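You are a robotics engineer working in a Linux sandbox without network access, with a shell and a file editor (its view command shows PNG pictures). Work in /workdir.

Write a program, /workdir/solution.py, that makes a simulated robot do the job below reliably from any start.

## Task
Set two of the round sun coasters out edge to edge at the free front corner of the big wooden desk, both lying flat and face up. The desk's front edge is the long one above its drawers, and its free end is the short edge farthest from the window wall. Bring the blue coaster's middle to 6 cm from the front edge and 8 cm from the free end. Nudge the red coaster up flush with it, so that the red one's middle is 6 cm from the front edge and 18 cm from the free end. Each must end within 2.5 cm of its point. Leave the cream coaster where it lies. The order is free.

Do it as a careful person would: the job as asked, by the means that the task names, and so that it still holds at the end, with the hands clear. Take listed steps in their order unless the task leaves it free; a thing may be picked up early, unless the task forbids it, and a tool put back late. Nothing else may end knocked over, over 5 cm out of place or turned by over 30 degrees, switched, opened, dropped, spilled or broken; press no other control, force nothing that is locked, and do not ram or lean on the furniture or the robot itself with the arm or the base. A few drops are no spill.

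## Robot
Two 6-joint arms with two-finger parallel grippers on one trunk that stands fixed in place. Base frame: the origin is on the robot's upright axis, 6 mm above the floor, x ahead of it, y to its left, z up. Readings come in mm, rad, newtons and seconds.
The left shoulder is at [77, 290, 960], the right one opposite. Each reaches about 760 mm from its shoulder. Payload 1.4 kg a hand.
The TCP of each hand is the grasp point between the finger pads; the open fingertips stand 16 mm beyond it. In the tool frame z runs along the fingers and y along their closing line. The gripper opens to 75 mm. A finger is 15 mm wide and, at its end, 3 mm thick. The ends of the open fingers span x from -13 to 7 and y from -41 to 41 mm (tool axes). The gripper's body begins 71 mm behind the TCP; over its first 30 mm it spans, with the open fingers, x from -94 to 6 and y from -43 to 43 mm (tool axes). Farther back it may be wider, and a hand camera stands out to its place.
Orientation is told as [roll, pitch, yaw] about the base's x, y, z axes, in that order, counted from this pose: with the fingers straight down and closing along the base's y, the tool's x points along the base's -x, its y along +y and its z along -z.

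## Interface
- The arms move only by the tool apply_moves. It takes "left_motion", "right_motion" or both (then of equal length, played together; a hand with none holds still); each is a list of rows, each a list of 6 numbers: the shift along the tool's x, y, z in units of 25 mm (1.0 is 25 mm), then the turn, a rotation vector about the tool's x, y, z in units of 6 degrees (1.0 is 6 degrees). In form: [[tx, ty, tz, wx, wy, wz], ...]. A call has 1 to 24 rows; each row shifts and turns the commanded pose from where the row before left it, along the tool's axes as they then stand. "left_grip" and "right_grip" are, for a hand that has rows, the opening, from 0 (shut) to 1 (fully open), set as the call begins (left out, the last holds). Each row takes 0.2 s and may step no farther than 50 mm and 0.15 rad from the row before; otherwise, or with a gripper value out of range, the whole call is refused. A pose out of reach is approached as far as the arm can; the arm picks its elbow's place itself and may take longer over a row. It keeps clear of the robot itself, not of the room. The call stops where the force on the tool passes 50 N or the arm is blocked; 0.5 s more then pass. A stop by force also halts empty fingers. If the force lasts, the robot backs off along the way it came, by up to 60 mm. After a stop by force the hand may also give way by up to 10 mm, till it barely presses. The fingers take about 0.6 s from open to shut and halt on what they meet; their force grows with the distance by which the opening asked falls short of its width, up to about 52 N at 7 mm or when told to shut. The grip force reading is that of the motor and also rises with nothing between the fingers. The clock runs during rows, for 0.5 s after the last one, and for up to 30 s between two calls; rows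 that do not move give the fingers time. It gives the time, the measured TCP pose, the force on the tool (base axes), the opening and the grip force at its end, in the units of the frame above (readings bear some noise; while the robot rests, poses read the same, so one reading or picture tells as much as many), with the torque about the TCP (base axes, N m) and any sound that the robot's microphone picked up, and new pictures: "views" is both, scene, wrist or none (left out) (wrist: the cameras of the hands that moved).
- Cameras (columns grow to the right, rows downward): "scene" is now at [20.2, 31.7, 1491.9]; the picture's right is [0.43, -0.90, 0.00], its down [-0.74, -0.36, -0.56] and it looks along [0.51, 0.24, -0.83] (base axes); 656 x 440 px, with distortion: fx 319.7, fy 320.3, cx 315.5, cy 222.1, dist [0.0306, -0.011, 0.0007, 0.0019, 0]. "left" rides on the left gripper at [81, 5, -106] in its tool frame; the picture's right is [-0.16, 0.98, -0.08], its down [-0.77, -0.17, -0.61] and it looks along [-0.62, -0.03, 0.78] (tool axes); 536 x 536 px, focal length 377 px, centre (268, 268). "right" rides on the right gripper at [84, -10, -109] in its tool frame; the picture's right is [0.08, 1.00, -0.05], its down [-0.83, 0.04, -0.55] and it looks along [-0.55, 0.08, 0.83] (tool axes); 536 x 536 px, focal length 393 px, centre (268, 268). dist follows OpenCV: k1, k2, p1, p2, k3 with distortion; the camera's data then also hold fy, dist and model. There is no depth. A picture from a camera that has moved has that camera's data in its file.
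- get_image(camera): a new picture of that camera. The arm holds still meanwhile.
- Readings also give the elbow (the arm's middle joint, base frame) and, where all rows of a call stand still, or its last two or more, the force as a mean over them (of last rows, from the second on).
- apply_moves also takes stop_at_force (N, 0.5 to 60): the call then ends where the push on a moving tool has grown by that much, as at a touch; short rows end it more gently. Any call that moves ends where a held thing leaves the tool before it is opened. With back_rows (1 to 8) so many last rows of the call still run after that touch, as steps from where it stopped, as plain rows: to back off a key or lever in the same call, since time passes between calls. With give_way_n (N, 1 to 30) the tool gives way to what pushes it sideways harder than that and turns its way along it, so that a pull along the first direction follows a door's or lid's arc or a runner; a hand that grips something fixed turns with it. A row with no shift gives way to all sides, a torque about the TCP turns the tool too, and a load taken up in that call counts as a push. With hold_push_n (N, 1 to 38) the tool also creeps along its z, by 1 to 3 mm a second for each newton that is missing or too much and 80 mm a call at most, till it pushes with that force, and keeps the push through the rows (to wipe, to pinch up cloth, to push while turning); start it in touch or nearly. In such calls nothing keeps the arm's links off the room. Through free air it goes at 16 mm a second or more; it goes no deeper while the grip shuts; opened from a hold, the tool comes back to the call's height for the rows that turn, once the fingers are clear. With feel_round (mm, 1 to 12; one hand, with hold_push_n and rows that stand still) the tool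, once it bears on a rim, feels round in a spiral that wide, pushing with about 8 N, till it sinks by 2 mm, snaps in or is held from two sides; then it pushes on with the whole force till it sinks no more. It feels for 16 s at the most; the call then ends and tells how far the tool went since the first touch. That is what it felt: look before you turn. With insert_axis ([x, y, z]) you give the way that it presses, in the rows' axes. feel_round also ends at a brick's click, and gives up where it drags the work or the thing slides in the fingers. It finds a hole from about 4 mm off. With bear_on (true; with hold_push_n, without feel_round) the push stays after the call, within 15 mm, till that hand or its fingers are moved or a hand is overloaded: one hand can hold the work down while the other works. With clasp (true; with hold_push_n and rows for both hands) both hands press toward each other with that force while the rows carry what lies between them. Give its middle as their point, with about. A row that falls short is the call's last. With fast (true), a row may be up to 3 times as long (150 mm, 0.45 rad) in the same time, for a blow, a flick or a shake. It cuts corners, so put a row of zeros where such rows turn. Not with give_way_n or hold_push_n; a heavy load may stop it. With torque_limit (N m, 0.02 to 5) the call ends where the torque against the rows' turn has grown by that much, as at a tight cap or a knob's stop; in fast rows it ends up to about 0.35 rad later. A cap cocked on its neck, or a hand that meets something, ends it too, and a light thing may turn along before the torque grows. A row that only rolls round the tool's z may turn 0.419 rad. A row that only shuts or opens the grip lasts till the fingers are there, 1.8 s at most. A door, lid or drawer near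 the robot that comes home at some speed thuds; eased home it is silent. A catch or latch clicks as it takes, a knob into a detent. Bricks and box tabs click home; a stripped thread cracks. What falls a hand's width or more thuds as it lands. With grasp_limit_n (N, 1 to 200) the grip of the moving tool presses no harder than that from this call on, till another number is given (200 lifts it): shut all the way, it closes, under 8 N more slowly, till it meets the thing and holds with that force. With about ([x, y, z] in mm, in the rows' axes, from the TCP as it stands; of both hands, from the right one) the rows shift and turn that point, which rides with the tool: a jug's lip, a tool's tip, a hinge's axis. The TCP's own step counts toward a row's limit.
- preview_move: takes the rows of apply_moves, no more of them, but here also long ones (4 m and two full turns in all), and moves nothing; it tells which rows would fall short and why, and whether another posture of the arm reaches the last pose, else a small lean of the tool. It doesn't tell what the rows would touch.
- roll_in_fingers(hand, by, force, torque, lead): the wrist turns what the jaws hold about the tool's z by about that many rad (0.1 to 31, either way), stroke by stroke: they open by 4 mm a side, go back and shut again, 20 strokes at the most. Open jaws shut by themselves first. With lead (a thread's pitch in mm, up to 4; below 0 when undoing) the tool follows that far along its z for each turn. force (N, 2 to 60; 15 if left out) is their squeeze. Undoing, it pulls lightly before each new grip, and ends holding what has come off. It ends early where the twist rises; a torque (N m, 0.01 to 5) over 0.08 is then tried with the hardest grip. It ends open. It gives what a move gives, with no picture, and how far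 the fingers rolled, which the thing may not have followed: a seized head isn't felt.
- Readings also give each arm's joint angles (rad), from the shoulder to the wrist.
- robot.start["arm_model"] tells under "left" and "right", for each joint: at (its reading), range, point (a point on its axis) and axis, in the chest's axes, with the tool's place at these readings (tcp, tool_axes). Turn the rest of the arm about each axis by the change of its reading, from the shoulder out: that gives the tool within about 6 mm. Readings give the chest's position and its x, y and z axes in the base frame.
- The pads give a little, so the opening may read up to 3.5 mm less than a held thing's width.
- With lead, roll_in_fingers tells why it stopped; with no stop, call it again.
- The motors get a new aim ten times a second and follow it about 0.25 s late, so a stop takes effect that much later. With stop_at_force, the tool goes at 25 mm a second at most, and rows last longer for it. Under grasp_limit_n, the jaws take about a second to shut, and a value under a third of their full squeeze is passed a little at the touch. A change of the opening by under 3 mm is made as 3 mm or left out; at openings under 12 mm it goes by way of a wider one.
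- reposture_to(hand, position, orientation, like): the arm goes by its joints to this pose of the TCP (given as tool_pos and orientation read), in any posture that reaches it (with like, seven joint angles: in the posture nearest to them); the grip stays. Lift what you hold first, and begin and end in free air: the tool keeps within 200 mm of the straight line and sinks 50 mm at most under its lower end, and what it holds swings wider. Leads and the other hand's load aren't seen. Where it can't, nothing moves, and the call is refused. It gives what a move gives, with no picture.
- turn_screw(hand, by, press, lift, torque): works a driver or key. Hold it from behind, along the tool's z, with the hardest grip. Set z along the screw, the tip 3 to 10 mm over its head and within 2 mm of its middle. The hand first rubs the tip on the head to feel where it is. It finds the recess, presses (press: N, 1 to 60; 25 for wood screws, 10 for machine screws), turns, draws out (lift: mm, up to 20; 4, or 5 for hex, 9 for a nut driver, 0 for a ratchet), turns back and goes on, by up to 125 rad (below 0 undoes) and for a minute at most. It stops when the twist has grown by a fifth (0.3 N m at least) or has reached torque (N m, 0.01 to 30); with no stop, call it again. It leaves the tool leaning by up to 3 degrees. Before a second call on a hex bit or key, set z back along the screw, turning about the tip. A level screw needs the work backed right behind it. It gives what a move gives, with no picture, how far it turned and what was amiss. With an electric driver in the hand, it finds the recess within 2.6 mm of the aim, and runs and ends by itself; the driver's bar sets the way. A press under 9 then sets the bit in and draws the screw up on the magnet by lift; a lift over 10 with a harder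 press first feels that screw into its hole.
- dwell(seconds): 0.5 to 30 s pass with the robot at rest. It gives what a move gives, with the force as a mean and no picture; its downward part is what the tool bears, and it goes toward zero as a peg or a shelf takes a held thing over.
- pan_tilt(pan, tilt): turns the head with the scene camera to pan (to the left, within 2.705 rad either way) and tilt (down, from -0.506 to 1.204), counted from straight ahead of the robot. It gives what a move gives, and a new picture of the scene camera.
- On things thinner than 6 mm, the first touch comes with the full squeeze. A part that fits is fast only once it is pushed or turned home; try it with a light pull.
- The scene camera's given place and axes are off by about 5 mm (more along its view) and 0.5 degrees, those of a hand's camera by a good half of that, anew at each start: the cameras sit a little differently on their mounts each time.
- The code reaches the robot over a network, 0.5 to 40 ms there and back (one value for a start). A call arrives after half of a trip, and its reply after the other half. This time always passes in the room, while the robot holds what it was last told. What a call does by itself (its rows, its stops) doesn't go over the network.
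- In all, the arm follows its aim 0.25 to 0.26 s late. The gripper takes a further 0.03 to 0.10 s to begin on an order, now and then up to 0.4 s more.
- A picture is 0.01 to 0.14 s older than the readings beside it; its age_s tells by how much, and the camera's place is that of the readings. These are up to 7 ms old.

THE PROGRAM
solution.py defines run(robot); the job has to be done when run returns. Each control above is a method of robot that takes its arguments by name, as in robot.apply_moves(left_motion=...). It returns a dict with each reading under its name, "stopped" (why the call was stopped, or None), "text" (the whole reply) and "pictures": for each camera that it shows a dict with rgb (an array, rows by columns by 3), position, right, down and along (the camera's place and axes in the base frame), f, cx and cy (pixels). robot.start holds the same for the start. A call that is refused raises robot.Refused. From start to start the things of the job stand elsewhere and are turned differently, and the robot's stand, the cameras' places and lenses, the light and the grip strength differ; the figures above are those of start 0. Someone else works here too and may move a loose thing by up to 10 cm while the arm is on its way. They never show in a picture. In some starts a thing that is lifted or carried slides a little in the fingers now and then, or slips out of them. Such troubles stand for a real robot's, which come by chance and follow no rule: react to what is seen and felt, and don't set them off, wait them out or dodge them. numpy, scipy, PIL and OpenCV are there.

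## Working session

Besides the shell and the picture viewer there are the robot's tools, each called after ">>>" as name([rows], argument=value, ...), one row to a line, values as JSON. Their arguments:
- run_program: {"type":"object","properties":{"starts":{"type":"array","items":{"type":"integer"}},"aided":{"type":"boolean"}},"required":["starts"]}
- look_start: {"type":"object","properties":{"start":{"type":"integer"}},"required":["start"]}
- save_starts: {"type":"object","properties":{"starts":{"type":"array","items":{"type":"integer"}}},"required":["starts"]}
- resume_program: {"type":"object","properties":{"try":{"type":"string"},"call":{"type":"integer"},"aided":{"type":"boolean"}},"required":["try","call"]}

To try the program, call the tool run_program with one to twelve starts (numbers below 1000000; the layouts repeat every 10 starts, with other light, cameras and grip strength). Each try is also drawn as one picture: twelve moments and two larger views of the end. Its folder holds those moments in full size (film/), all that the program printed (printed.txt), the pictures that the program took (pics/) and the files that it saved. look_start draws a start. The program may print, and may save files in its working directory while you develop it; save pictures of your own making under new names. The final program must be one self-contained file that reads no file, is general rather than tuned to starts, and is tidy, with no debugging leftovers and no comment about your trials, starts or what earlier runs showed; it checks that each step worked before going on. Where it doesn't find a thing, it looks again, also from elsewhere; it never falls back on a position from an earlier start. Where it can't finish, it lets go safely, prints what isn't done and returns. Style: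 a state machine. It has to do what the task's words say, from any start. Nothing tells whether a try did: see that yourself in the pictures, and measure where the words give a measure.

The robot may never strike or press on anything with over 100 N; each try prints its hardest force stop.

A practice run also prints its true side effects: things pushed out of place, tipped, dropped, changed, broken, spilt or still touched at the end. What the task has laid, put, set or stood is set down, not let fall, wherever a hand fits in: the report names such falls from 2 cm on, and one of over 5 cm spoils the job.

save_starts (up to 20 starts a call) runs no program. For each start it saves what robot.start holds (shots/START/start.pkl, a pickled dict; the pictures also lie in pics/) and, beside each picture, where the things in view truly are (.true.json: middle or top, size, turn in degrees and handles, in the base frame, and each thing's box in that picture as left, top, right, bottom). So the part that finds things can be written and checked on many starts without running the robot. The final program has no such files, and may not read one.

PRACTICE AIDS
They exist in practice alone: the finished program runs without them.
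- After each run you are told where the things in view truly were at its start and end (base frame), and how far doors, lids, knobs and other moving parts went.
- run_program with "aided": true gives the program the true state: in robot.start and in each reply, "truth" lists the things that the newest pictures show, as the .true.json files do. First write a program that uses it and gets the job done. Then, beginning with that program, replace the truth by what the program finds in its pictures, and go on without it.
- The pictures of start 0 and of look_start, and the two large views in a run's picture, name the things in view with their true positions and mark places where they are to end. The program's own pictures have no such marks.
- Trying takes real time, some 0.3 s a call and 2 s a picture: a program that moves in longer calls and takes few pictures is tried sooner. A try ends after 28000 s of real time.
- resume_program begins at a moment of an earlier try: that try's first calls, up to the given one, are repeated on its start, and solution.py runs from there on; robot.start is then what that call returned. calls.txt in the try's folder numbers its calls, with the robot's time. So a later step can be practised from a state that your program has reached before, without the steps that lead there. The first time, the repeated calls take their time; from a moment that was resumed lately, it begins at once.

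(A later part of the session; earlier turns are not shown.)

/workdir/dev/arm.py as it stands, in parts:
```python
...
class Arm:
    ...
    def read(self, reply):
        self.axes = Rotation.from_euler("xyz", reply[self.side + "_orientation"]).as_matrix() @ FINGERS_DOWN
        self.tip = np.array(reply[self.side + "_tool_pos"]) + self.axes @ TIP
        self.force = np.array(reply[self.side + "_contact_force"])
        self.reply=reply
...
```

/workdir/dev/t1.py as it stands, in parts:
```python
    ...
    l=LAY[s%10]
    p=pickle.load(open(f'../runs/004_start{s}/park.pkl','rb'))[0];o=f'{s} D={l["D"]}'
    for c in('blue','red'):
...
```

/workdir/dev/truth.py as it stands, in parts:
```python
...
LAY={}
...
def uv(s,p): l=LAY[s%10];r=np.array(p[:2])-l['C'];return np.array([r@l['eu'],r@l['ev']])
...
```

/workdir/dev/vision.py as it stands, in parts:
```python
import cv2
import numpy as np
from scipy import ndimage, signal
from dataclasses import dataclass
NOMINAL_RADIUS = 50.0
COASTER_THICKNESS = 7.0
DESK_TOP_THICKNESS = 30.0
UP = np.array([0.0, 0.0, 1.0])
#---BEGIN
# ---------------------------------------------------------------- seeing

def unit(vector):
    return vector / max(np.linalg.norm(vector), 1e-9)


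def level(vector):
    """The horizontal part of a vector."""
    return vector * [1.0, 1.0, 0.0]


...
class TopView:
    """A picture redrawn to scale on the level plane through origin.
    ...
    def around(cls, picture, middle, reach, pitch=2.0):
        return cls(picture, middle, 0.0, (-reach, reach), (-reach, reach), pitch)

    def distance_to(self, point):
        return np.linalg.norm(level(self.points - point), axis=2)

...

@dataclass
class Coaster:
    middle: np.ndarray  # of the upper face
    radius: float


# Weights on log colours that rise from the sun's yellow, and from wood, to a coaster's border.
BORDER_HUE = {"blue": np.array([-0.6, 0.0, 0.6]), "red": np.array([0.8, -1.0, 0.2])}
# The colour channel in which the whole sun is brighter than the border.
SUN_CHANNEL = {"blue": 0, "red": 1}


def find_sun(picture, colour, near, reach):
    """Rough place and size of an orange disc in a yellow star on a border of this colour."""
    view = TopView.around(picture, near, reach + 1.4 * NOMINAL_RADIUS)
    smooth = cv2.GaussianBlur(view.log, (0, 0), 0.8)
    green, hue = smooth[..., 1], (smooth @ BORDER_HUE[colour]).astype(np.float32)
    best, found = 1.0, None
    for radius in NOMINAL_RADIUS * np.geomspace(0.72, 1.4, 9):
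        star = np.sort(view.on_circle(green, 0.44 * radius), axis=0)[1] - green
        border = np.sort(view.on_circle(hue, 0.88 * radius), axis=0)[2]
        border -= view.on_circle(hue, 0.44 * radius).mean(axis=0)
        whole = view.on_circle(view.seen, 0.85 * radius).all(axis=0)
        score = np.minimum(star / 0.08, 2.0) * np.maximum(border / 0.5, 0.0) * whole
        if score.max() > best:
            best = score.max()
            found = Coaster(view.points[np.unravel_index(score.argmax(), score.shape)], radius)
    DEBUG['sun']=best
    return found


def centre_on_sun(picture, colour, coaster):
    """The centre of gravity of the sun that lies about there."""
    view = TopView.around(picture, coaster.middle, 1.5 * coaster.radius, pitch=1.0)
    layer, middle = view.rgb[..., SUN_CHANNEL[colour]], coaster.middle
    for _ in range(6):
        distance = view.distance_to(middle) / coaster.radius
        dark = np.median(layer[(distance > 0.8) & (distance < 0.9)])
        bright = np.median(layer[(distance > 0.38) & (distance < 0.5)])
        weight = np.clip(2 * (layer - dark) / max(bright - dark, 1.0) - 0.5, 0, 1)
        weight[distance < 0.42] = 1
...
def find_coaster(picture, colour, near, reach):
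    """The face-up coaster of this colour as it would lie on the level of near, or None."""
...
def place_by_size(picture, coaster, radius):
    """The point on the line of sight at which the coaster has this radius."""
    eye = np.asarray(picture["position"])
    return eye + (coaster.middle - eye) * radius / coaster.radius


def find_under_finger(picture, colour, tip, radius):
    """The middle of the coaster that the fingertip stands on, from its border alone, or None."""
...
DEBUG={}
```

```bash
cd /workdir/dev; python3 - <<'E'
s=open('vision.py').read()
new='''

@dataclass
class Desk:
    """The free front corner: along runs from the free end, inward from the front edge."""

    corner: np.ndarray
    along: np.ndarray
    inward: np.ndarray

    def point(self, from_end, from_front):
        """A place at the height of a coaster's face."""
        return (self.corner + from_end * self.along + from_front * self.inward
                + COASTER_THICKNESS * UP)

    def margins(self, points):
        """Distances from the free end and from the front edge."""
        return (points - self.corner) @ np.c_[self.along, self.inward]


def wood_colour(picture, coasters):
    """The log colour of the desk round the coasters."""
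    samples = []
    for coaster in coasters:
        view = TopView.around(picture, coaster.middle, 2 * coaster.radius)
        samples.append(view.log[view.distance_to(coaster.middle) > 1.2 * coaster.radius])
    return np.median(np.vstack(samples), axis=0)


def unlike_wood(log, wood):
    """How far log colours lie from the wood's, with hue counting for more than shade."""
    shade = (log - wood).mean(axis=-1)
    hue = np.linalg.norm(log - wood - shade[..., None], axis=-1)
    return np.hypot(hue, 0.5 * shade)


def outline_strength(view, wood):
    """How sharply wood at greater b gives way to something else at lesser b."""
    unlike = ndimage.gaussian_filter(np.minimum(unlike_wood(view.log, wood), 0.5), (0, 1.5))
    return -ndimage.gaussian_filter1d(unlike, 1.0, axis=0, order=1) / view.pitch * view.seen


def find_front_edge(picture, middle, wood):
    """A point of the desk's long outline, from the coasters towards the wall, and its heading.

    Over the drawers the edge is wood on wood; it shows where it passes over the kneehole.
    """
    point, heading = middle, 0.0
    for turns, b_range, pitch in ((np.arange(-180, 180, 1.0), (-330, 0), 6.0),
                                  (np.arange(-2, 2, 0.1), (-40, 40), 2.0)):
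        trials = []
        for turn in heading + np.radians(turns):
            view = TopView(picture, point, turn, (50, 750), b_range, pitch)
            strength = outline_strength(view, wood)
            profile = np.median(strength, axis=1) + strength.mean(axis=1)
            row = profile.argmax()
            trials.append((profile[row], turn, point + view.b[row] * view.axes[1]))
        score, heading, point = max(trials, key=lambda trial: trial[0])
        DEBUG['front%d'%pitch]=(score,max([t[0] for t in trials if abs(t[1]-heading)>.1]+[0]))
    return (point, heading) if score > 0.015 else None


def find_free_end(picture, point, heading, coasters):
    """The point of the front edge at which the wood's colour first breaks off, past the coasters."""
    along = np.array([np.cos(heading), np.sin(heading), 0.0])
    last = min((coaster.middle - point) @ along for coaster in coasters)
    view = TopView(picture, point, heading, (last - 450, last), (15, 330), pitch=1.0)
    slope = ndimage.gaussian_filter(view.log, (4, 2, 0), order=(0, 1, 0)) * view.seen[..., None]
    step = np.linalg.norm(np.median(slope, axis=0), axis=1)
    DEBUG['end']=(view.a,step)
    peaks, _ = signal.find_peaks(step, height=max(0.008, 0.2 * step.max()), distance=12)
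    return point + view.a[peaks[-1]] * along if len(peaks) else None


def find_desk(picture, coasters):
    """The free front corner of the desk on which these coasters lie, or None."""
    middle = np.mean([coaster.middle for coaster in coasters], axis=0) - COASTER_THICKNESS * UP
    outline = find_front_edge(picture, middle, wood_colour(picture, coasters))
    if outline is None:
        return None
    point, heading = outline
    along = np.array([np.cos(heading), np.sin(heading), 0.0])
    inward = np.cross(along, UP)
    # Seen from in front, the outline is the lower rim of the desk's top.
    sight = point - picture["position"]
    point = point + inward * max(sight @ inward, 0.0) * DESK_TOP_THICKNESS / -sight[2]
    corner = find_free_end(picture, point, heading, coasters)
    return None if corner is None else Desk(corner, along, inward)
#---END
'''
open('vision.py','w').write(s.replace('#---END\n',new))
E
cat > t2.py <<'E'
import pickle,numpy as np,time,glob,sys
from truth import LAY,uv
from vision import *
np.set_printoptions(precision=1,suppress=True,linewidth=200)
for f in sorted(glob.glob(sys.argv[1]+'/park.pkl')):
  s=int(f.split('start')[1].split('/')[0]);l=LAY[s%10]
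  for p in pickle.load(open(f,'rb'))[:int(sys.argv[2])]:
    cs=[find_coaster(p,c,np.array([550,0,l['z']+7.]),400) for c in('blue','red')]
    t=time.time();d=find_desk(p,cs);t=time.time()-t
    a,st=DEBUG['end'];pk=signal.find_peaks(st,height=0.003)[0]
    print(s,d.margins(cs[0].middle)-uv(s,l['blue']),d.margins(cs[1].middle)-uv(s,l['red']),'yaw %.1f'%np.degrees(d.along[:2]@l['ev']),np.array(DEBUG['front6'])*1e3,'%.0f'%(DEBUG['front2'][0]*1e3),[(int(a[i]),int(st[i]*1e3)) for i in pk[::-1][:4]],'%.1fs'%t)
E
python3 t2.py '../runs/004_*' 2
```

```text
0 [-1.3  0.2] [-2.1  1.5] yaw -0.2 [25.9 12.4] 55 [(-111, 3), (-177, 3), (-298, 60), (-305, 66)] 0.7s
0 [-1.3 -0.3] [-1.8  1.3] yaw -0.3 [27.3 12.1] 56 [(-85, 3), (-100, 3), (-134, 3), (-199, 3)] 0.7s
1 [ 0.4 -2.1] [-0.8 -0.3] yaw 0.3 [27.7 10.5] 49 [(-120, 3), (-134, 5), (-147, 6), (-155, 4)] 0.6s
1 [ 1.4 -5.2] [-0.2 -2.3] yaw 0.0 [29.6  8.9] 53 [(-98, 3), (-115, 4), (-120, 4), (-124, 4)] 0.7s
17 [-5.7 10.3] [-4.3  8.1] yaw 0.5 [25.3 10.2] 51 [(-271, 3), (-318, 98), (-388, 3), (-476, 26)] 0.7s
17 [-4.7  8.2] [-3.8  6.9] yaw 0.2 [25.5 10.1] 50 [(-184, 3), (-319, 103), (-379, 3), (-468, 34)] 0.6s
19 [-5.3  6. ] [-5.8  5.9] yaw 0.4 [27.9 10.5] 61 [(-113, 3), (-125, 3), (-135, 4), (-308, 90)] 0.7s
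19 [-4.3  3.7] [-4.9  4.7] yaw 0.1 [29.8  9.3] 63 [(-127, 5), (-310, 95), (-325, 11), (-331, 15)] 0.7s
2 [ 0.3 -3.1] [ 2.6 -4. ] yaw 0.3 [24.1 11.7] 52 [(-91, 4), (-117, 4), (-130, 3), (-140, 4)] 0.8s
2 [ 0.3 -3.3] [ 2.8 -4.4] yaw 0.3 [25.6 10.5] 46 [(-96, 3), (-123, 3), (-136, 4), (-141, 3)] 0.7s
3 [-6.7  0.4] [-6.9  1.8] yaw -0.3 [26.9 10.9] 53 [(-134, 4), (-311, 74), (-318, 41), (-328, 5)] 0.7s
3 [-6.7 -0. ] [-6.8  1.3] yaw -0.3 [26.9 11.5] 56 [(-136, 3), (-138, 3), (-311, 77), (-317, 56)] 0.7s
4 [-1.2 -0.3] [-1.9  0.6] yaw -0.9 [28.9 10.3] 55 [(-120, 3), (-283, 70), (-289, 89), (-304, 5)] 0.6s
4 [-1.2  1.9] [-1.2  2. ] yaw -0.6 [26.1  9.7] 50 [(-118, 4), (-283, 79), (-289, 103), (-299, 8)] 0.6s
5 [-1.8  0.1] [-2.9  1.4] yaw -0.4 [23.5  9.6] 43 [(-118, 3), (-309, 66), (-316, 75), (-329, 5)] 0.7s
5 [-1.8 -0.2] [-3.  1.] yaw -0.5 [25.1 10.9] 47 [(-308, 79), (-315, 107), (-327, 6), (-330, 6)] 0.6s
6 [-0.5 -1. ] [ 0.5 -2.1] yaw 0.6 [23.9 11.4] 55 [(-107, 4), (-260, 3), (-302, 65), (-309, 73)] 0.7s
6 [-1.5 -1.5] [-0.7 -2.4] yaw 0.6 [25.7 10.6] 51 [(-106, 4), (-111, 4), (-302, 78), (-308, 91)] 0.6s
7 [-3.7  7.7] [-2.5  6.6] yaw -0.1 [28.4 12.2] 66 [(-175, 3), (-178, 3), (-278, 3), (-319, 116)] 0.6s
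7 [-3.7  8.4] [-2.4  6.7] yaw -0.0 [26.7 11.8] 62 [(-136, 4), (-148, 3), (-158, 3), (-184, 3)] 0.6s
8 [-5.7 -3.7] [-5.2 -3.9] yaw 0.6 [25.9  9.6] 51 [(-76, 3), (-96, 3), (-134, 3), (-231, 3)] 0.6s
8 [-0.7 -4.1] [ 0.3 -4.4] yaw 0.5 [26.   9.8] 46 [(-86, 3), (-114, 5), (-266, 79), (-272, 87)] 0.6s
9 [-5.3  3.7] [-8.6  4.5] yaw 0.3 [28.4  7.8] 58 [(-112, 4), (-125, 3), (-144, 3), (-238, 3)] 0.6s
9 [-5.3  3.9] [-8.2  4.6] yaw 0.3 [30.1  9. ] 56 [(-121, 5), (-132, 3), (-138, 3), (-150, 3)] 0.6s
```

```bash
cd /workdir/dev; cat > v2.py <<'E'
import pickle,numpy as np,cv2
from truth import LAY,uv
from vision import *
rows=[]
for s in [0,1,2,3,4,5,8,7,9,17,19]:
    l=LAY[s%10];p=pickle.load(open(f'../runs/004_start{s}/park.pkl','rb'))[0]
    off=np.mean([find_coaster(p,c,np.array([550,0,l['z']+7.]),400).middle[:2]-l[c] for c in('blue','red')],0)
    C=np.array([*(l['C']+off),l['z']]);h=np.arctan2(l['eu'][1],l['eu'][0]);r=[]
    for ar,br,ax in(((-40,30),(20,250),0),((20,150),(-40,30),1),((450,520),(-40,30),1),((600,750),(-40,30),1)):
        v=TopView(p,C,h,ar,br,0.25);pr=np.median(v.rgb,axis=ax);im=np.tile(np.clip(pr*1.4,0,255).astype(np.uint8)[None,:,::-1],(40,1,1)).copy()
        for k in range(0,281,40):cv2.line(im,(k,0),(k,8 if k!=160 else 16),(0,255,0))
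        im[:,-3:]=255;r.append(im)
    r=np.hstack(r);cv2.putText(r,str(s),(230,30),0,.7,(255,255,255),1);rows.append(r)
cv2.imwrite('z.png',np.vstack(rows))
E
python3 v2.py
```

```text
(no output)
```

View /workdir/dev/z.png

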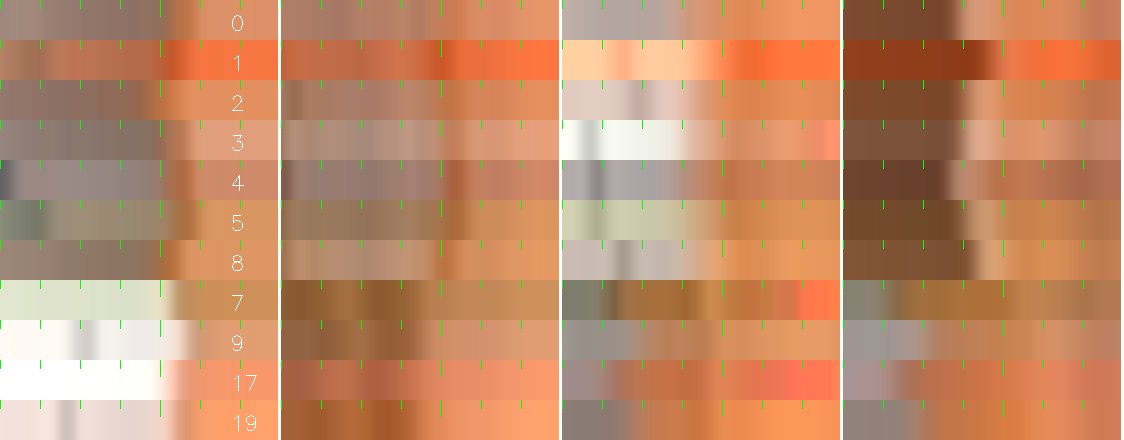

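```bash
cd /workdir/dev; cat > head.txt <<'E'
"""Set the blue and the red sun coaster edge to edge at the desk's free front corner.

The coasters are wider than the grippers open, so they never leave the desk: shut fingertips
slide each one along, and the red one is nudged by its rim until it meets the blue one.
The head camera measures the coasters against the desk's edges after every stroke, and the hand
cameras guide the fingertips. Lengths are in mm, places in the robot's base frame.
"""

from collections import Counter
from dataclasses import dataclass
from enum import Enum, auto

import cv2
import numpy as np
from scipy import ndimage, signal
from scipy.spatial.transform import Rotation

# The job: each coaster's distance from the free end and from the front edge.
GOALS = {"blue": (80.0, 60.0), "red": (180.0, 60.0)}
ALLOWED_MISS = 25.0

# Nominal sizes; the coasters' radius and the desk's height are measured.
NOMINAL_RADIUS = (GOALS["red"][0] - GOALS["blue"][0]) / 2
COASTER_THICKNESS = 7.0
DESK_TOP_THICKNESS = 34.0
SEARCH_MIDDLE = np.array([500.0, 0.0, 760.0])  # the middle of the arms' reach, at table height
SEARCH_REACH = 450.0

# The robot.
UP = np.array([0.0, 0.0, 1.0])
FINGERS_DOWN = np.diag([-1.0, 1.0, -1.0])
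TIP = np.array([-3.0, 0.0, 16.0])  # the shut fingertips in the tool frame
PARKED = {"left": np.array([250.0, 480.0, 985.0]), "right": np.array([220.0, -500.0, 985.0])}
HEAD_POSES = ((0.1, 0.9), (0.35, 0.8), (-0.2, 1.0), (0.6, 1.0), (-0.5, 0.8), (0.1, 1.15))
EASY_STRETCH = 690.0
FULL_STRETCH = 755.0

# The strokes.
NUDGE_GAP = 15.0  # left between the coasters for the nudge to close
STAND_OFF = 24.0  # from a coaster's rim to where the fingertips come down behind it
MAX_TRIPS = 30


E
cat > rest.txt <<'E'


def shift_seen(before, now, middle, way, radius):
    """How far a coaster's leading half has gone this way between two pictures; None if hidden."""
    heading, across, pitch = np.arctan2(way[1], way[0]), (-0.7 * radius, 0.7 * radius), 0.5
    patch = TopView(before, middle, heading, (0, radius), across, pitch)
    field = TopView(now, middle, heading, (-5, radius + 30), across, pitch)
    match = cv2.matchTemplate(field.rgb, patch.rgb, cv2.TM_CCOEFF_NORMED)[0]
    return field.a[match.argmax()] if match.max() > 0.85 else None


# ---------------------------------------------------------------- planning

def plan_route(picture, desk, coasters, colour, goal, radius):
    """Waypoints that take a coaster to the goal, clear of other things and of the desk's edges."""
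    start = coasters[colour].middle
    heading = np.arctan2(desk.along[1], desk.along[0])
    far = np.maximum(desk.margins(start), desk.margins(goal)) + 200
    view = TopView(picture, desk.point(0, 0), heading, (0, far[0]), (0, far[1]))
    a, b = np.meshgrid(view.a, view.b)
    taken = unlike_wood(view.log, wood_colour(picture, coasters.values())) > 0.3
    taken &= (np.minimum(a, b) > 15) & (view.distance_to(start) > radius + 12)
    taken = ndimage.binary_opening(taken, np.ones((2, 2)))
    for other in coasters.keys() - {colour}:
        taken |= view.distance_to(coasters[other].middle) < radius
    room = ndimage.distance_transform_edt(~taken) * view.pitch
    cost = 1 + 0.1 * np.maximum(radius + 12 - room, 0) ** 2
    cost += 0.3 * np.maximum(radius - np.minimum(a, b), 0) ** 2

    def effort(route):
        total = 0.0
        for p, q in zip([start] + route, route):
            cells = desk.margins(np.linspace(p, q, 40)).T[::-1] / view.pitch
            total += norm(q - p) * ndimage.map_coordinates(cost, cells, order=1, mode="nearest").mean()
        return total

    detour = min(([via, goal] for via in view.points[20:-30:8, 20:-30:8].reshape(-1, 3)), key=effort)
    return detour if effort(detour) + 30 < effort([goal]) else [goal]


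# ---------------------------------------------------------------- moving

class Blocked(Exception):
    """A move was stopped before its end."""


class Arm:
    """One arm, used as a single finger. Its joints are soft: tip is where it is, aim its command."""

    def __init__(self, robot, side):
        self.robot, self.side = robot, side
        self.pivot = np.array(robot.start["arm_model"][side]["point"][0])
        self.offset = np.zeros(3)  # a place as this hand reads it, less the same as the head sees it
        self.read(robot.start)
        self.aim, self.aim_axes = self.tip, self.axes

    def read(self, reply):
        turn = Rotation.from_euler("xyz", reply[f"{self.side}_orientation"])
        self.axes = turn.as_matrix() @ FINGERS_DOWN
        self.tip = np.array(reply[f"{self.side}_tool_pos"]) + self.axes @ TIP

    def picture(self):
        return self.robot.get_image(camera=self.side)["pictures"][self.side]

    def stretch(self, point):
        return norm(level(point - self.pivot))

    def attitude(self, point):
        """Tool axes for this place: leaning outward as the reach demands, camera to the side."""
        outward, stretch = point - self.pivot, self.stretch(point)
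        heading = np.arctan2(outward[1], outward[0]) - np.arctan2(41.0, stretch)
        lean = np.radians(np.interp(stretch, [400, 600, 730], [12, 35, 54]))
        return Rotation.from_euler("ZYZ", [heading, -lean, -np.pi / 2]).as_matrix() @ FINGERS_DOWN

    def rows_to(self, goal, goal_axes, step):
        """Rows that take the fingertips straight to the goal while the tool turns evenly."""
        turn = Rotation.from_matrix(self.aim_axes.T @ goal_axes).as_rotvec()
        count = int(max(norm(goal - self.aim) / step, norm(turn) / 0.13)) + 1
        shift = (goal - self.aim) / count
        twist = Rotation.from_rotvec(turn / count).as_matrix()
        rows, axes = [], self.aim_axes
        for _ in range(count):
            tcp_shift = axes.T @ shift + TIP - twist @ TIP
            rows.append(np.r_[tcp_shift / 25, np.degrees(turn / count) / 6].tolist())
            axes = axes @ twist
        return rows

    def move(self, goal, step=30.0, axes=None):
        """Aim the fingertips at the goal, by at most step a row."""
        axes = self.attitude(goal) if axes is None else axes
        rows = self.rows_to(goal, axes, step)
        for first in range(0, len(rows), 24):
            reply = self.robot.apply_moves(**{f"{self.side}_motion": rows[first:first + 24],
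                                              f"{self.side}_grip": 0.0})
            self.read(reply)
            if reply["stopped"]:
                self.aim, self.aim_axes = self.tip, self.axes
                raise Blocked(f"the {self.side} arm was stopped: {reply['stopped']}")
        self.aim, self.aim_axes = goal, axes

    def hover(self, point, distance, aside=0.0):
        """Point the fingers at a place from this far off, so that the hand camera sees it."""
        axes = self.attitude(point)
        self.move(point + axes @ [aside, 0.0, -distance], axes=axes)

    def touch_down(self, spot):
        """Lower the fingertips till they rest on something; tell if that is at the spot's height."""
        self.move(spot + 22 * UP, step=12.0)
        heights = [self.tip[2]]
        while self.tip[2] > spot[2] - 20 and self.aim[2] > spot[2] - 55:
            self.move(self.aim + 0.5 * level(spot - self.tip) - 5 * UP)
            heights.append(self.tip[2])
            stalled = len(heights) > 2 and heights[-3] - heights[-1] < 2.5
            if stalled and self.tip[2] - self.aim[2] > 12:
                return self.tip[2] < spot[2] + 20
        return False

    def lift(self):
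        """Take the load off the joints first, so that they do not spring and drag a coaster."""
        self.move(self.tip, axes=self.axes)
        self.move(self.aim + 60 * UP, axes=self.aim_axes)

    def park(self):
        self.move(PARKED[self.side], step=35.0)
        if norm(self.tip - self.aim) > 30:
            self.aim, self.aim_axes = self.tip, self.axes
            self.move(PARKED[self.side])


# ---------------------------------------------------------------- the job

class State(Enum):
    CLEAR = auto()     # take the hands off the desk and out of the head's view
    SURVEY = auto()    # find the coasters and the desk's corner with the head camera
    GAUGE = auto()     # measure the desk's height and the coasters' size
    PLAN = auto()      # compare with the goals and choose the next stroke
    APPROACH = auto()  # find the coaster again with the hand camera
    SLIDE = auto()     # move it with the fingertips on its face
    NUDGE = auto()     # move it with the fingertips at its rim
    DONE = auto()
    FAILED = auto()


@dataclass
class Stroke:
    kind: State
    colour: str
    arm: Arm
    route: list            # waypoints for the coaster's middle, as the head sees them
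    closing: bool = False  # it is to bring the red coaster up against the blue one


class Job:
    """The state machine. Each handler does one step, checks it and returns the next state."""

    def __init__(self, robot):
        self.robot = robot
        self.arms = [Arm(robot, "left"), Arm(robot, "right")]
        self.head_pose = None
        self.picture = None      # of the newest survey
        self.coasters = {}       # by colour, as in that picture
        self.desk = None
        self.face_height = None  # of a coaster's upper face
        self.radius = NOMINAL_RADIUS
        self.stroke = None
        self.found = None        # the stroke's coaster as its hand reads it
        self.met = False         # the red coaster has pushed the blue one, and both lie there still
        self.just_nudged = False
        self.trips = 0
        self.nudges = 0
        self.corrections = Counter()
        self.slips = Counter()
        self.trouble = ""

    def run(self):
        handlers = {State.CLEAR: self.clear, State.SURVEY: self.survey, State.GAUGE: self.gauge,
                    State.PLAN: self.plan, State.APPROACH: self.approach,
                    State.SLIDE: self.slide, State.NUDGE: self.nudge}
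        state, stops = State.CLEAR, 0
        while state in handlers:
            try:
                state = handlers[state]()
            except (Blocked, self.robot.Refused) as error:
                print(f"{state.name.lower()} broke off: {error}")
                stops += 1
                if stops >= 4:
                    self.trips = MAX_TRIPS
                state = State.CLEAR if stops < 7 else self.fail("the arms cannot move freely")
        self.report(state)

    # -- states

    def clear(self):
        for arm in self.arms:
            if self.face_height is not None and arm.tip[2] < self.face_height + arm.offset[2] + 40:
                arm.lift()
            if norm(arm.tip - PARKED[arm.side]) > 30:
                arm.park()
        return State.SURVEY

    def survey(self):
        earlier, nudged = self.coasters, self.just_nudged
        self.just_nudged = False
        for pose in (self.head_pose or HEAD_POSES[0],) + HEAD_POSES:
            if pose != self.head_pose:
                earlier = {}
            if self.look_from(pose):
                break
        else:
            self.coasters = {}
            return self.fail("the two coasters and the desk's corner were not all found")
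        if self.face_height is None:
            return State.GAUGE
        moved = {colour: norm(self.coasters[colour].middle - coaster.middle)
                 for colour, coaster in earlier.items()}
        if nudged:
            self.met = moved.get("blue", 0.0) > 1.0
        else:
            self.met = self.met and max(moved.values(), default=np.inf) < 1.0
        return State.PLAN

    def gauge(self):
        """Only at its true size does the blue coaster lie equally high for head and hand camera."""
        self.trips += 1
        if self.trips > 4:
            return self.fail("the hand camera did not find the blue coaster")
        from_head = self.coasters["blue"]
        guess = place_by_size(self.picture, from_head, NOMINAL_RADIUS)
        arm = min(self.arms, key=lambda arm: arm.stretch(guess))
        sighting = self.look_closely(arm, "blue", guess, (220.0, 110.0))
        if sighting is not None:
            sightings = ((self.picture, from_head), sighting)
            eyes = [picture["position"][2] for picture, _ in sightings]
            drops = [(eye - coaster.middle[2]) / coaster.radius
                     for eye, (_, coaster) in zip(eyes, sightings)]
            radius = (eyes[0] - eyes[1]) / (drops[0] - drops[1])
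            if 0.8 < radius / NOMINAL_RADIUS < 1.2:
                by_head, by_hand = (place_by_size(*seen, radius) for seen in sightings)
                self.radius, self.face_height = radius, by_head[2]
                self.agrees_with_head(arm, by_hand - by_head)
        return State.CLEAR

    def plan(self):
        blue, red = self.coasters["blue"].middle, self.coasters["red"].middle
        blue_goal = self.desk.point(*GOALS["blue"])
        if self.is_flush() and self.miss("blue") < 14 and self.miss("red") < 17:
            return State.DONE
        self.trips += 1
        if self.trips > MAX_TRIPS:
            return self.fail("the coasters did not come to their places")

        def beside(point):
            return self.desk.point(self.desk.margins(point)[0] + 2 * self.radius + NUDGE_GAP,
                                   GOALS["red"][1])

        if self.miss("blue") > self.slack("blue") or self.is_flush() and self.red_in_line():
            if norm(red - blue_goal) < 2 * self.radius - 15:
                return self.plan_move("red", beside(blue_goal))
            return self.plan_move("blue", blue_goal)
        if self.gap() > 2 * NUDGE_GAP or not self.red_in_line():
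            return self.plan_move("red", beside(blue))
        return self.plan_nudge("red", unit(blue - red), max(self.gap(), 1.0), closing=True)

    def approach(self):
        arm, colour = self.stroke.arm, self.stroke.colour
        expected = self.coasters[colour].middle
        sighting = self.look_closely(arm, colour, expected + arm.offset, (150.0, 75.0))
        if sighting is None:
            print(f"the {colour} coaster is not under the hand; looking again")
            return State.CLEAR
        self.found = place_by_size(*sighting, self.radius)
        if not self.agrees_with_head(arm, self.found - expected):
            print(f"the {colour} coaster is not quite where the head saw it; looking again")
            return State.CLEAR
        return self.stroke.kind

    def slide(self):
        arm, colour, route = self.stroke.arm, self.stroke.colour, self.stroke.route
        nearer = np.clip(arm.stretch(self.found) - EASY_STRETCH, 0, 0.5 * self.radius)
        if not arm.touch_down(self.found + nearer * unit(level(arm.pivot - self.found))):
            print(f"the fingertips did not come to rest on the {colour} coaster")
            return State.CLEAR
        first_hold = None
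        for waypoint in route:
            for _ in range(12):
                middle = find_under_finger(arm.picture(), colour, arm.tip, self.radius)
                if middle is None or first_hold is not None and norm(middle - arm.tip - first_hold) > 22:
                    print(f"the {colour} coaster is not under the fingertips any more")
                    self.slips[colour] += first_hold is not None
                    return State.CLEAR
                longest = 30.0 if first_hold is None else 60.0
                if first_hold is None:
                    first_hold = middle - arm.tip
                rest = level(waypoint + arm.offset - middle)
                if norm(rest) < (3.0 if waypoint is route[-1] else 10.0):
                    break
                arm.move(arm.aim + rest * min(0.85, longest / norm(rest)), step=8.0)
        return State.CLEAR

    def nudge(self):
        arm, closing = self.stroke.arm, self.stroke.closing
        push = self.stroke.route[-1] - self.coasters[self.stroke.colour].middle
        way = unit(push)
        spot = self.found - (self.radius + STAND_OFF) * way - COASTER_THICKNESS * UP
        arm.move(spot + 50 * UP, step=20.0)
        if not arm.touch_down(spot):
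            print("the fingertips did not come to rest on the desk")
            return State.CLEAR
        arm.move(arm.tip - 4 * UP)
        travel = STAND_OFF - 5 + norm(push)
        if closing:
            travel += min(2 + 3 * self.nudges, 10)
            self.nudges += 1
            self.just_nudged = True
        leeway = 0.0
        for _ in range(int(travel / 3) + 12):
            gone = (arm.tip - spot) @ way
            if closing and gone > travel - 22:
                shift = shift_seen(self.picture, self.head_picture(), self.coasters["blue"].middle,
                                   way, self.radius)
                if shift is not None and shift >= 1.5:
                    break
                leeway = 0.0 if shift is None else 10.0
            if gone >= travel + leeway:
                break
            astray = level(arm.tip - spot) - gone * way
            arm.move(arm.aim + 3 * way - 0.25 * astray, step=2.0)
        return State.CLEAR

    # -- looking

    def head_picture(self):
        return self.robot.get_image(camera="scene")["pictures"]["scene"]

    def look_from(self, pose):
        """Take in the coasters and, once its height is known, the desk; tell if all were found."""
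        if pose != self.head_pose:
            self.robot.pan_tilt(pan=pose[0], tilt=pose[1])
            self.robot.dwell(seconds=0.5)
            self.head_pose, self.desk = pose, None
        self.picture = self.head_picture()
        near = level(SEARCH_MIDDLE) + (self.face_height or SEARCH_MIDDLE[2]) * UP
        self.coasters = {colour: find_coaster(self.picture, colour, near, SEARCH_REACH)
                         for colour in GOALS}
        if not all(self.coasters.values()):
            return False
        if self.face_height is None:
            return True
        self.desk = self.desk or find_desk(self.picture, list(self.coasters.values()))
        return self.desk is not None

    def look_closely(self, arm, colour, guess, distances):
        """The hand camera's nearest picture of a coaster and the coaster in it, or None."""
        for distance in distances:
            for aside in (10.0, -40.0, 60.0) if distance == distances[0] else (0.0, -20.0):
                arm.hover(guess, distance, aside)
                picture = arm.picture()
                coaster = find_coaster(picture, colour, guess, 140.0)
                if coaster is not None:
                    break
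            else:
                return None
            guess = place_by_size(picture, coaster, self.radius)
            if arm.stretch(guess) > FULL_STRETCH + 30:
                break
        return picture, coaster

    @staticmethod
    def agrees_with_head(arm, offset):
        """Note how far a hand's view lies from the head's, and tell if that is as before.

        A new difference is either the arm's own error or a coaster that has been moved;
        only the arm's error is there again after the next survey.
        """
        agrees = norm(level(offset - arm.offset)) < 16
        if norm(level(offset)) < 60:
            arm.offset = offset
        return agrees

    # -- judging and planning

    def miss(self, colour):
        return norm(self.desk.margins(self.coasters[colour].middle) - GOALS[colour])

    def gap(self):
        return norm(self.coasters["red"].middle - self.coasters["blue"].middle) - 2 * self.radius

    def is_flush(self):
        return self.gap() < (7.0 if self.met else 0.5) and self.nudges > 0

    def slack(self, colour):
        """The miss that is not worth another stroke."""
        return min(6.0 + 2.0 * self.corrections[colour], 13.0)

    def red_in_line(self):
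        """Whether the red coaster lies on its line along the front edge, behind the blue one."""
        blue, red = (self.desk.margins(self.coasters[colour].middle) for colour in ("blue", "red"))
        return red[0] > blue[0] and abs(red[1] - GOALS["red"][1]) < self.slack("red")

    def plan_move(self, colour, goal):
        """Choose the stroke and the arm that take a coaster farthest on its way to the goal."""
        start = self.coasters[colour].middle
        route = plan_route(self.picture, self.desk, self.coasters, colour, goal, self.radius)
        self.corrections[colour] += norm(goal - start) < 30
        if self.slips[colour] >= 2:
            return self.plan_nudge(colour, unit(route[0] - start), min(norm(route[0] - start), 45.0))
        for share in np.linspace(1.0, 0.1, 10):
            arm = min(self.arms, key=lambda arm: max(map(arm.stretch, [start] + route)))
            limit = np.clip(arm.stretch(start), EASY_STRETCH, FULL_STRETCH)
            if max(map(arm.stretch, [start] + route)) <= limit:
                self.stroke = Stroke(State.SLIDE, colour, arm, route)
                return State.APPROACH
            route = [start + share * (route[0] - start)]
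        return self.fail(f"the {colour} coaster is out of reach")

    def plan_nudge(self, colour, way, distance, closing=False):
        """Choose the arm that pushes most nearly away from itself: it hides least of what is ahead."""
        start = self.coasters[colour].middle
        rim = start - self.radius * way
        ends = (rim - STAND_OFF * way, rim + distance * way)
        arms = [arm for arm in self.arms if max(map(arm.stretch, ends)) < EASY_STRETCH + 20]
        if not arms:
            return self.fail(f"the {colour} coaster's rim is out of reach")
        arm = max(arms, key=lambda arm: unit(level(rim - arm.pivot)) @ way)
        self.stroke = Stroke(State.NUDGE, colour, arm, [start + distance * way], closing)
        return State.APPROACH

    # -- ending

    def fail(self, trouble):
        self.trouble = trouble
        return State.FAILED

    def report(self, state):
        if state is State.FAILED:
            print(f"stopped: {self.trouble}")
        if not (self.coasters and self.desk):
            print("not done: neither coaster is known to be at its place")
            return
        for colour, coaster in self.coasters.items():
            from_end, from_front = self.desk.margins(coaster.middle)
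            print(f"{'done' if self.miss(colour) < ALLOWED_MISS else 'not done'}: the {colour} "
                  f"coaster lies {from_front:.0f} mm from the front edge and {from_end:.0f} mm "
                  "from the free end")
        print("done: they lie edge to edge" if self.is_flush()
              else f"not done: they lie about {self.gap():.0f} mm apart")


def run(robot):
    Job(robot).run()
E
python3 - <<'E'
import re
v=open('vision.py').read().split('#---BEGIN\n')[1].split('#---END')[0]
v=''.join(l for l in v.splitlines(True) if 'DEBUG' not in l)
v=v.replace('(4, 2, 0)','(4, 4, 0)').replace('max(0.008, 0.2 * step.max())','max(0.006, 0.15 * step.max())')
s=open('head.txt').read()+v+open('rest.txt').read()
s=s.replace('np.linalg.norm','norm').replace('import numpy as np\n','import numpy as np\nfrom numpy.linalg import norm\n')
open('main.py','w').write(s)
E
cat > log.py <<'E'


# ---- development logging
import pickle
np.set_printoptions(precision=1,suppress=True,linewidth=200)
_LOG=[];_PICS=[]
def _log(*a): _LOG.append(' '.join(str(x) for x in a))
_print=print
def print(*a): _log('PRINT',*a);_print(*a)
def _wrap_state(name):
    f=getattr(Job,name)
    def g(self):
        r=f(self);x=''
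        if name=='survey' and self.desk and self.coasters: x=f"blue {self.desk.margins(self.coasters['blue'].middle)} red {self.desk.margins(self.coasters['red'].middle)} gap {self.gap():.1f} met {self.met}"
        if name=='gauge': x=f"z {self.face_height} R {self.radius:.1f} offs {[a.offset for a in self.arms]}"
        if name=='plan' and r is State.APPROACH: s=self.stroke;x=f"{s.kind.name} {s.colour} {s.arm.side} {[self.desk.margins(p) for p in s.route]}"
        if name=='approach': x=f"offset {self.stroke.arm.offset}"
        _log('STATE',name,'->',r.name,x);return r
    setattr(Job,name,g)
for _n in 'clear survey gauge plan approach slide nudge'.split(): _wrap_state(_n)
_mv=Arm.move
def _move(self,*a,**k):
    _mv(self,*a,**k);_log('   mv',self.side[0],'tip',self.tip,'lag',self.tip-self.aim,'F',self._F)
Arm.move=_move
_rd=Arm.read
def _read(self,r): _rd(self,r);self._F=np.array(r[self.side+'_contact_force'])
Arm.read=_read
def _wrap_fn(name):
    f=globals()[name]
    def g(*a):
        r=f(*a);_PICS.append((name,a if name!='find_desk' else (a[0],[(c.middle,c.radius) for c in a[1]]),getattr(r,'__dict__',r)))
        _log('  see',name,(r-a[2]) if name=='find_under_finger' and r is not None else getattr(r,'__dict__',r));return r
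    globals()[name]=g
for _n in 'find_under_finger find_coaster shift_seen find_desk'.split(): _wrap_fn(_n)
_run=run
def run(robot):
    try: _run(robot)
    finally:
        open('log.txt','w').write('\n'.join(_LOG)+'\n');pickle.dump([p for p in _PICS if p[0]!='shift_seen'],open('seen.pkl','wb'))
E
cat main.py log.py > ../solution.py; cd ..; python3 -c "import solution"; df -h . | tail -1
```

```text
/dev/vda        252G  1.7G   80G   2% /
```

>>> run_program(starts=[20,21,23,27])

```text
start 20: the program ran to its end; ended at 134 s after 137 calls; force stops 0; side effects: none; picture: runs/006_start20/film.png
truly, at the start (base frame, mm): coaster middle [530.0, -18.0, 782.0], turned -34.0 degrees; desk top top [1195.0, 211.0, 779.0], turned -135.0 degrees; coaster middle [619.0, 127.0, 782.0], turned 118.0 degrees; blunt pencil middle [559.0, -206.0, 783.0], turned -119.0 degrees; blunt pencil middle [620.0, -246.0, 783.0], turned -148.0 degrees; top right desk drawer middle [573.0, -54.0, 609.0], slid to 0.0 (shut 0.0, open 307.0); expired member card middle [715.0, -237.0, 779.0], turned -134.0 degrees
truly, at the end (base frame, mm): coaster middle [402.0, -93.0, 782.0], turned -36.0 degrees; desk top top [1195.0, 211.0, 779.0], turned -135.0 degrees; coaster middle [471.0, -18.0, 782.0], turned 99.0 degrees
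truly, parts that move: top right desk drawer slides from 0 (shut) to 307 (open) mm: 0 at the start, 0 to 0 on the way, 0 at the end; middle right desk drawer slides from 0 (shut) to 307 (open) mm: 0 at the start, 0 to 0 on the way, 0 at the end
done: the blue coaster lies 62 mm from the front edge and 81 mm from the free end
done: the red coaster lies 59 mm from the front edge and 183 mm from the free end
done: they lie edge to edge

start 21: the program ran to its end; ended at 118 s after 118 calls; force stops 0; side effects: none; picture: runs/006_start21/film.png
truly, at the start (base frame, mm): coaster middle [414.0, -57.0, 736.0], turned -144.0 degrees; desk top top [1084.0, 153.0, 733.0], turned -137.0 degrees; coaster middle [538.0, 74.0, 736.0], turned -146.0 degrees; blunt pencil middle [509.0, -177.0, 736.0], turned -102.0 degrees; blunt pencil middle [539.0, -254.0, 736.0], turned -126.0 degrees; old backup disc middle [556.0, -337.0, 734.0], turned -137.0 degrees; expired member card middle [624.0, -235.0, 733.0], turned -132.0 degrees; coaster middle [647.0, 8.0, 736.0], turned -137.0 degrees
truly, at the end (base frame, mm): coaster middle [342.0, -105.0, 736.0], turned -146.0 degrees; desk top top [1084.0, 153.0, 733.0], turned -137.0 degrees; coaster middle [408.0, -39.0, 736.0], turned -165.0 degrees
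truly, parts that move: top right desk drawer slides from 0 (shut) to 284 (open) mm: 0 at the start, 0 to 0 on the way, 0 at the end; middle right desk drawer slides from 0 (shut) to 284 (open) mm: 0 at the start, 0 to 0 on the way, 0 at the end
done: the blue coaster lies 64 mm from the front edge and 78 mm from the free end
done: the red coaster lies 62 mm from the front edge and 174 mm from the free end
done: they lie edge to edge

start 23: the program ran to its end; ended at 187 s after 191 calls; force stops 0; side effects: none; picture: runs/006_start23/film.png
truly, at the start (base frame, mm): coaster middle [474.0, 6.0, 770.0], turned 40.0 degrees; desk top top [1155.0, 209.0, 766.0], turned -137.0 degrees; coaster middle [640.0, 196.0, 770.0], turned 126.0 degrees; blunt pencil middle [565.0, -169.0, 770.0], turned -138.0 degrees; blunt pencil middle [580.0, -185.0, 770.0], turned -137.0 degrees; coaster middle [698.0, 57.0, 770.0], turned -137.0 degrees; old backup disc middle [604.0, -304.0, 767.0], turned -137.0 degrees; expired member card middle [675.0, -197.0, 767.0], turned -132.0 degrees
truly, at the end (base frame, mm): coaster middle [379.0, -53.0, 770.0], turned 29.0 degrees; desk top top [1155.0, 209.0, 766.0], turned -137.0 degrees; coaster middle [452.0, 13.0, 770.0], turned 100.0 degrees
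truly, parts that move: top right desk drawer slides from 0 (shut) to 297 (open) mm: 0 at the start, 0 to 0 on the way, 0 at the end; middle right desk drawer slides from 0 (shut) to 297 (open) mm: 0 at the start, 0 to 0 on the way, 0 at the end
the blue coaster is not quite where the head saw it; looking again
the red coaster is not quite where the head saw it; looking again
the red coaster is not quite where the head saw it; looking again
done: the blue coaster lies 59 mm from the front edge and 75 mm from the free end
done: the red coaster lies 61 mm from the front edge and 169 mm from the free end
done: they lie edge to edge

start 27: the program ran to its end; ended at 224 s after 223 calls; force stops 0; side effects: none; picture: runs/006_start27/film.png
truly, at the start (base frame, mm): coaster middle [609.0, -81.0, 796.0], turned -104.0 degrees; desk top top [979.0, 567.0, 792.0], turned -93.0 degrees; coaster middle [596.0, 178.0, 796.0], turned -162.0 degrees
truly, at the end (base frame, mm): coaster middle [570.0, -192.0, 796.0], turned -109.0 degrees; desk top top [979.0, 567.0, 792.0], turned -93.0 degrees; coaster middle [586.0, -92.0, 796.0], turned 174.0 degrees
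truly, parts that move: top right desk drawer slides from 0 (shut) to 308 (open) mm: 0 at the start, 0 to 0 on the way, 0 at the end; middle right desk drawer slides from 0 (shut) to 308 (open) mm: 0 at the start, 0 to 0 on the way, 0 at the end
the blue coaster is not under the hand; looking again
the blue coaster is not under the fingertips any more
the red coaster is not quite where the head saw it; looking again
done: the blue coaster lies 59 mm from the front edge and 75 mm from the free end
done: the red coaster lies 70 mm from the front edge and 177 mm from the free end
done: they lie edge to edge
```

```bash
cd /workdir; ls runs/006_start27; du -sh runs/006_start27; for s in 23 27; do echo == $s; grep -E "STATE|PRINT" runs/006_start$s/log.txt | grep -v "clear ->" | cut -c7-150; done; cat > dev/score.py <<'E'
import sys,numpy as np
sys.path.insert(0,'/workdir/dev')
from truth import LAY,uv
np.set_printoptions(precision=0,suppress=True)
for line in sys.stdin:
    if not line.strip():continue
    s,bx,by,rx,ry=map(int,line.split());l=LAY[s%10];k=l['k']
    cor=np.array([2.2,-1.5]) if s%10==7 else np.array([1,.75])
    b=uv(s,(bx,by))-cor;r=uv(s,(rx,ry))-cor;n=np.linalg.norm
    print(s,'blue',b,'red',r,'miss(words) %.0f %.0f'%(n(b-(80,60)),n(r-(180,60))),'miss(marks) %.0f %.0f'%(n(b-(80*k,60*k)),n(r-(180*k,60*k))),'gap %.1f'%(n(r-b)-l['D']))
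E
python3 dev/score.py <<'E'
20 402 -93 471 -18
21 342 -105 408 -39
23 379 -53 452 13
27 570 -192 586 -92
E
```

```text
calls.txt
film
film.png
log.txt
pics
printed.txt
seen.pkl
solution.py
94M	runs/006_start27
== 23
survey -> GAUGE 
gauge -> CLEAR z 797.4623332595235 R 46.9 offs [array([ 36.8, -23.3,   0. ]), array([0., 0., 0.])]
survey -> PLAN blue [179.   80.6] red [420.5  57.2] gap 148.9 met False
plan -> APPROACH SLIDE blue left [array([80., 60.])]
approach -> SLIDE offset [ 36.7 -23.   -2.4]
slide -> CLEAR 
survey -> PLAN blue [96.  64.6] red [420.4  57.2] gap 230.7 met False
plan -> APPROACH SLIDE blue right [array([80., 60.])]
the blue coaster is not quite where the head saw it; looking again
approach -> CLEAR offset [ 15.1 -19.6 -25.9]
survey -> PLAN blue [95.9 64.6] red [420.5  57.2] gap 230.8 met False
plan -> APPROACH SLIDE blue right [array([80., 60.])]
approach -> SLIDE offset [ 14.8 -19.5 -25.5]
slide -> CLEAR 
survey -> PLAN blue [76.5 59.3] red [420.5  57.1] gap 250.2 met False
plan -> APPROACH SLIDE red left [array([185.3,  60. ])]
the red coaster is not quite where the head saw it; looking again
approach -> CLEAR offset [42.5  0.3  1.5]
survey -> PLAN blue [76.5 59.3] red [420.4  57.1] gap 250.2 met False
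plan -> APPROACH SLIDE red left [array([185.3,  60. ])]
approach -> SLIDE offset [41.8 -1.6  1.4]
slide -> CLEAR 
survey -> PLAN blue [76.4 59.2] red [208.4  52.2] gap 38.3 met False
plan -> APPROACH SLIDE red left [array([185.3,  60. ])]
the red coaster is not quite where the head saw it; looking again
approach -> CLEAR offset [ 37.7 -19.2  -2.1]
survey -> PLAN blue [76.5 59.2] red [208.6  52.2] gap 38.4 met False
plan -> APPROACH SLIDE red left [array([185.4,  60. ])]
approach -> SLIDE offset [ 37.9 -18.7  -2.1]
slide -> CLEAR 
survey -> PLAN blue [76.5 59.3] red [195.6  64.4] gap 25.4 met False
plan -> APPROACH NUDGE red left [array([170.2,  63.3])]
approach -> NUDGE offset [ 37.7 -19.5  -1.3]
nudge -> CLEAR 
survey -> PLAN blue [75.  59.3] red [168.5  60.9] gap -0.3 met True
plan -> DONE 
done: the blue coaster lies 59 mm from the front edge and 75 mm from the free end
done: the red coaster lies 61 mm from the front edge and 169 mm from the free end
done: they lie edge to edge
== 27
survey -> GAUGE 
gauge -> CLEAR z None R 50.0 offs [array([0., 0., 0.]), array([0., 0., 0.])]
survey -> GAUGE 
gauge -> CLEAR z 778.3156658796511 R 51.6 offs [array([0., 0., 0.]), array([-19.3, -12.6,   0. ])]
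survey -> PLAN blue [190.   92.2] red [453.6  62.1] gap 162.2 met False
plan -> APPROACH SLIDE blue right [array([80., 60.])]
the blue coaster is not under the hand; looking again
approach -> CLEAR offset [-19.3 -12.6   0. ]
survey -> PLAN blue [195.8 190.9] red [453.7  62. ] gap 185.1 met False
plan -> APPROACH SLIDE blue right [array([80., 60.])]
approach -> SLIDE offset [-12.3 -11.8  -1.9]
the blue coaster is not under the fingertips any more
slide -> CLEAR 
survey -> PLAN blue [75.7 71. ] red [453.6  62.1] gap 274.9 met False
plan -> APPROACH SLIDE blue right [array([80., 60.])]
approach -> SLIDE offset [-19.6  -8.5   3.7]
slide -> CLEAR 
survey -> PLAN blue [76.4 59.4] red [453.6  62.1] gap 274.1 met False
plan -> APPROACH SLIDE red left [array([194.5,  60. ])]
the red coaster is not quite where the head saw it; looking again
approach -> CLEAR offset [-18.3 -12.   20.2]
survey -> PLAN blue [76.4 59.4] red [453.6  62.1] gap 274.1 met False
plan -> APPROACH SLIDE red left [array([194.5,  60. ])]
approach -> SLIDE offset [-18.5 -12.7  19.9]
slide -> CLEAR 
survey -> PLAN blue [76.4 59.5] red [193.   67.2] gap 13.7 met False
plan -> APPROACH SLIDE red right [array([194.6,  60. ])]
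approach -> SLIDE offset [-17.2 -13.2   1.6]
slide -> CLEAR 
survey -> PLAN blue [76.4 59.5] red [193.9  68.3] gap 14.7 met False
plan -> APPROACH SLIDE red right [array([194.6,  60. ])]
approach -> SLIDE offset [-16.9 -13.3   1.8]
slide -> CLEAR 
survey -> PLAN blue [76.4 59.4] red [195.3  70.8] gap 16.2 met False
plan -> APPROACH SLIDE red right [array([194.6,  60. ])]
approach -> SLIDE offset [-17.7 -13.2   2.6]
slide -> CLEAR 
survey -> PLAN blue [76.4 59.3] red [195.5  70.3] gap 16.5 met False
plan -> APPROACH NUDGE red left [array([179.1,  68.8])]
approach -> NUDGE offset [-18.7  -8.4  27.2]
nudge -> CLEAR 
survey -> PLAN blue [74.8 59.3] red [177.2  69.7] gap -0.2 met True
plan -> DONE 
done: the blue coaster lies 59 mm from the front edge and 75 mm from the free end
done: the red coaster lies 70 mm from the front edge and 177 mm from the free end
done: they lie edge to edge
20 blue [80. 66.] red [182.  62.] miss(words) 6 3 miss(marks) 5 4 gap -1.1
21 blue [73. 66.] red [166.  63.] miss(words) 9 14 miss(marks) 10 8 gap -1.7
23 blue [82. 64.] red [180.  65.] miss(words) 4 5 miss(marks) 4 5 gap -1.6
27 blue [78. 51.] red [179.  62.] miss(words) 9 2 miss(marks) 12 8 gap -0.7
```

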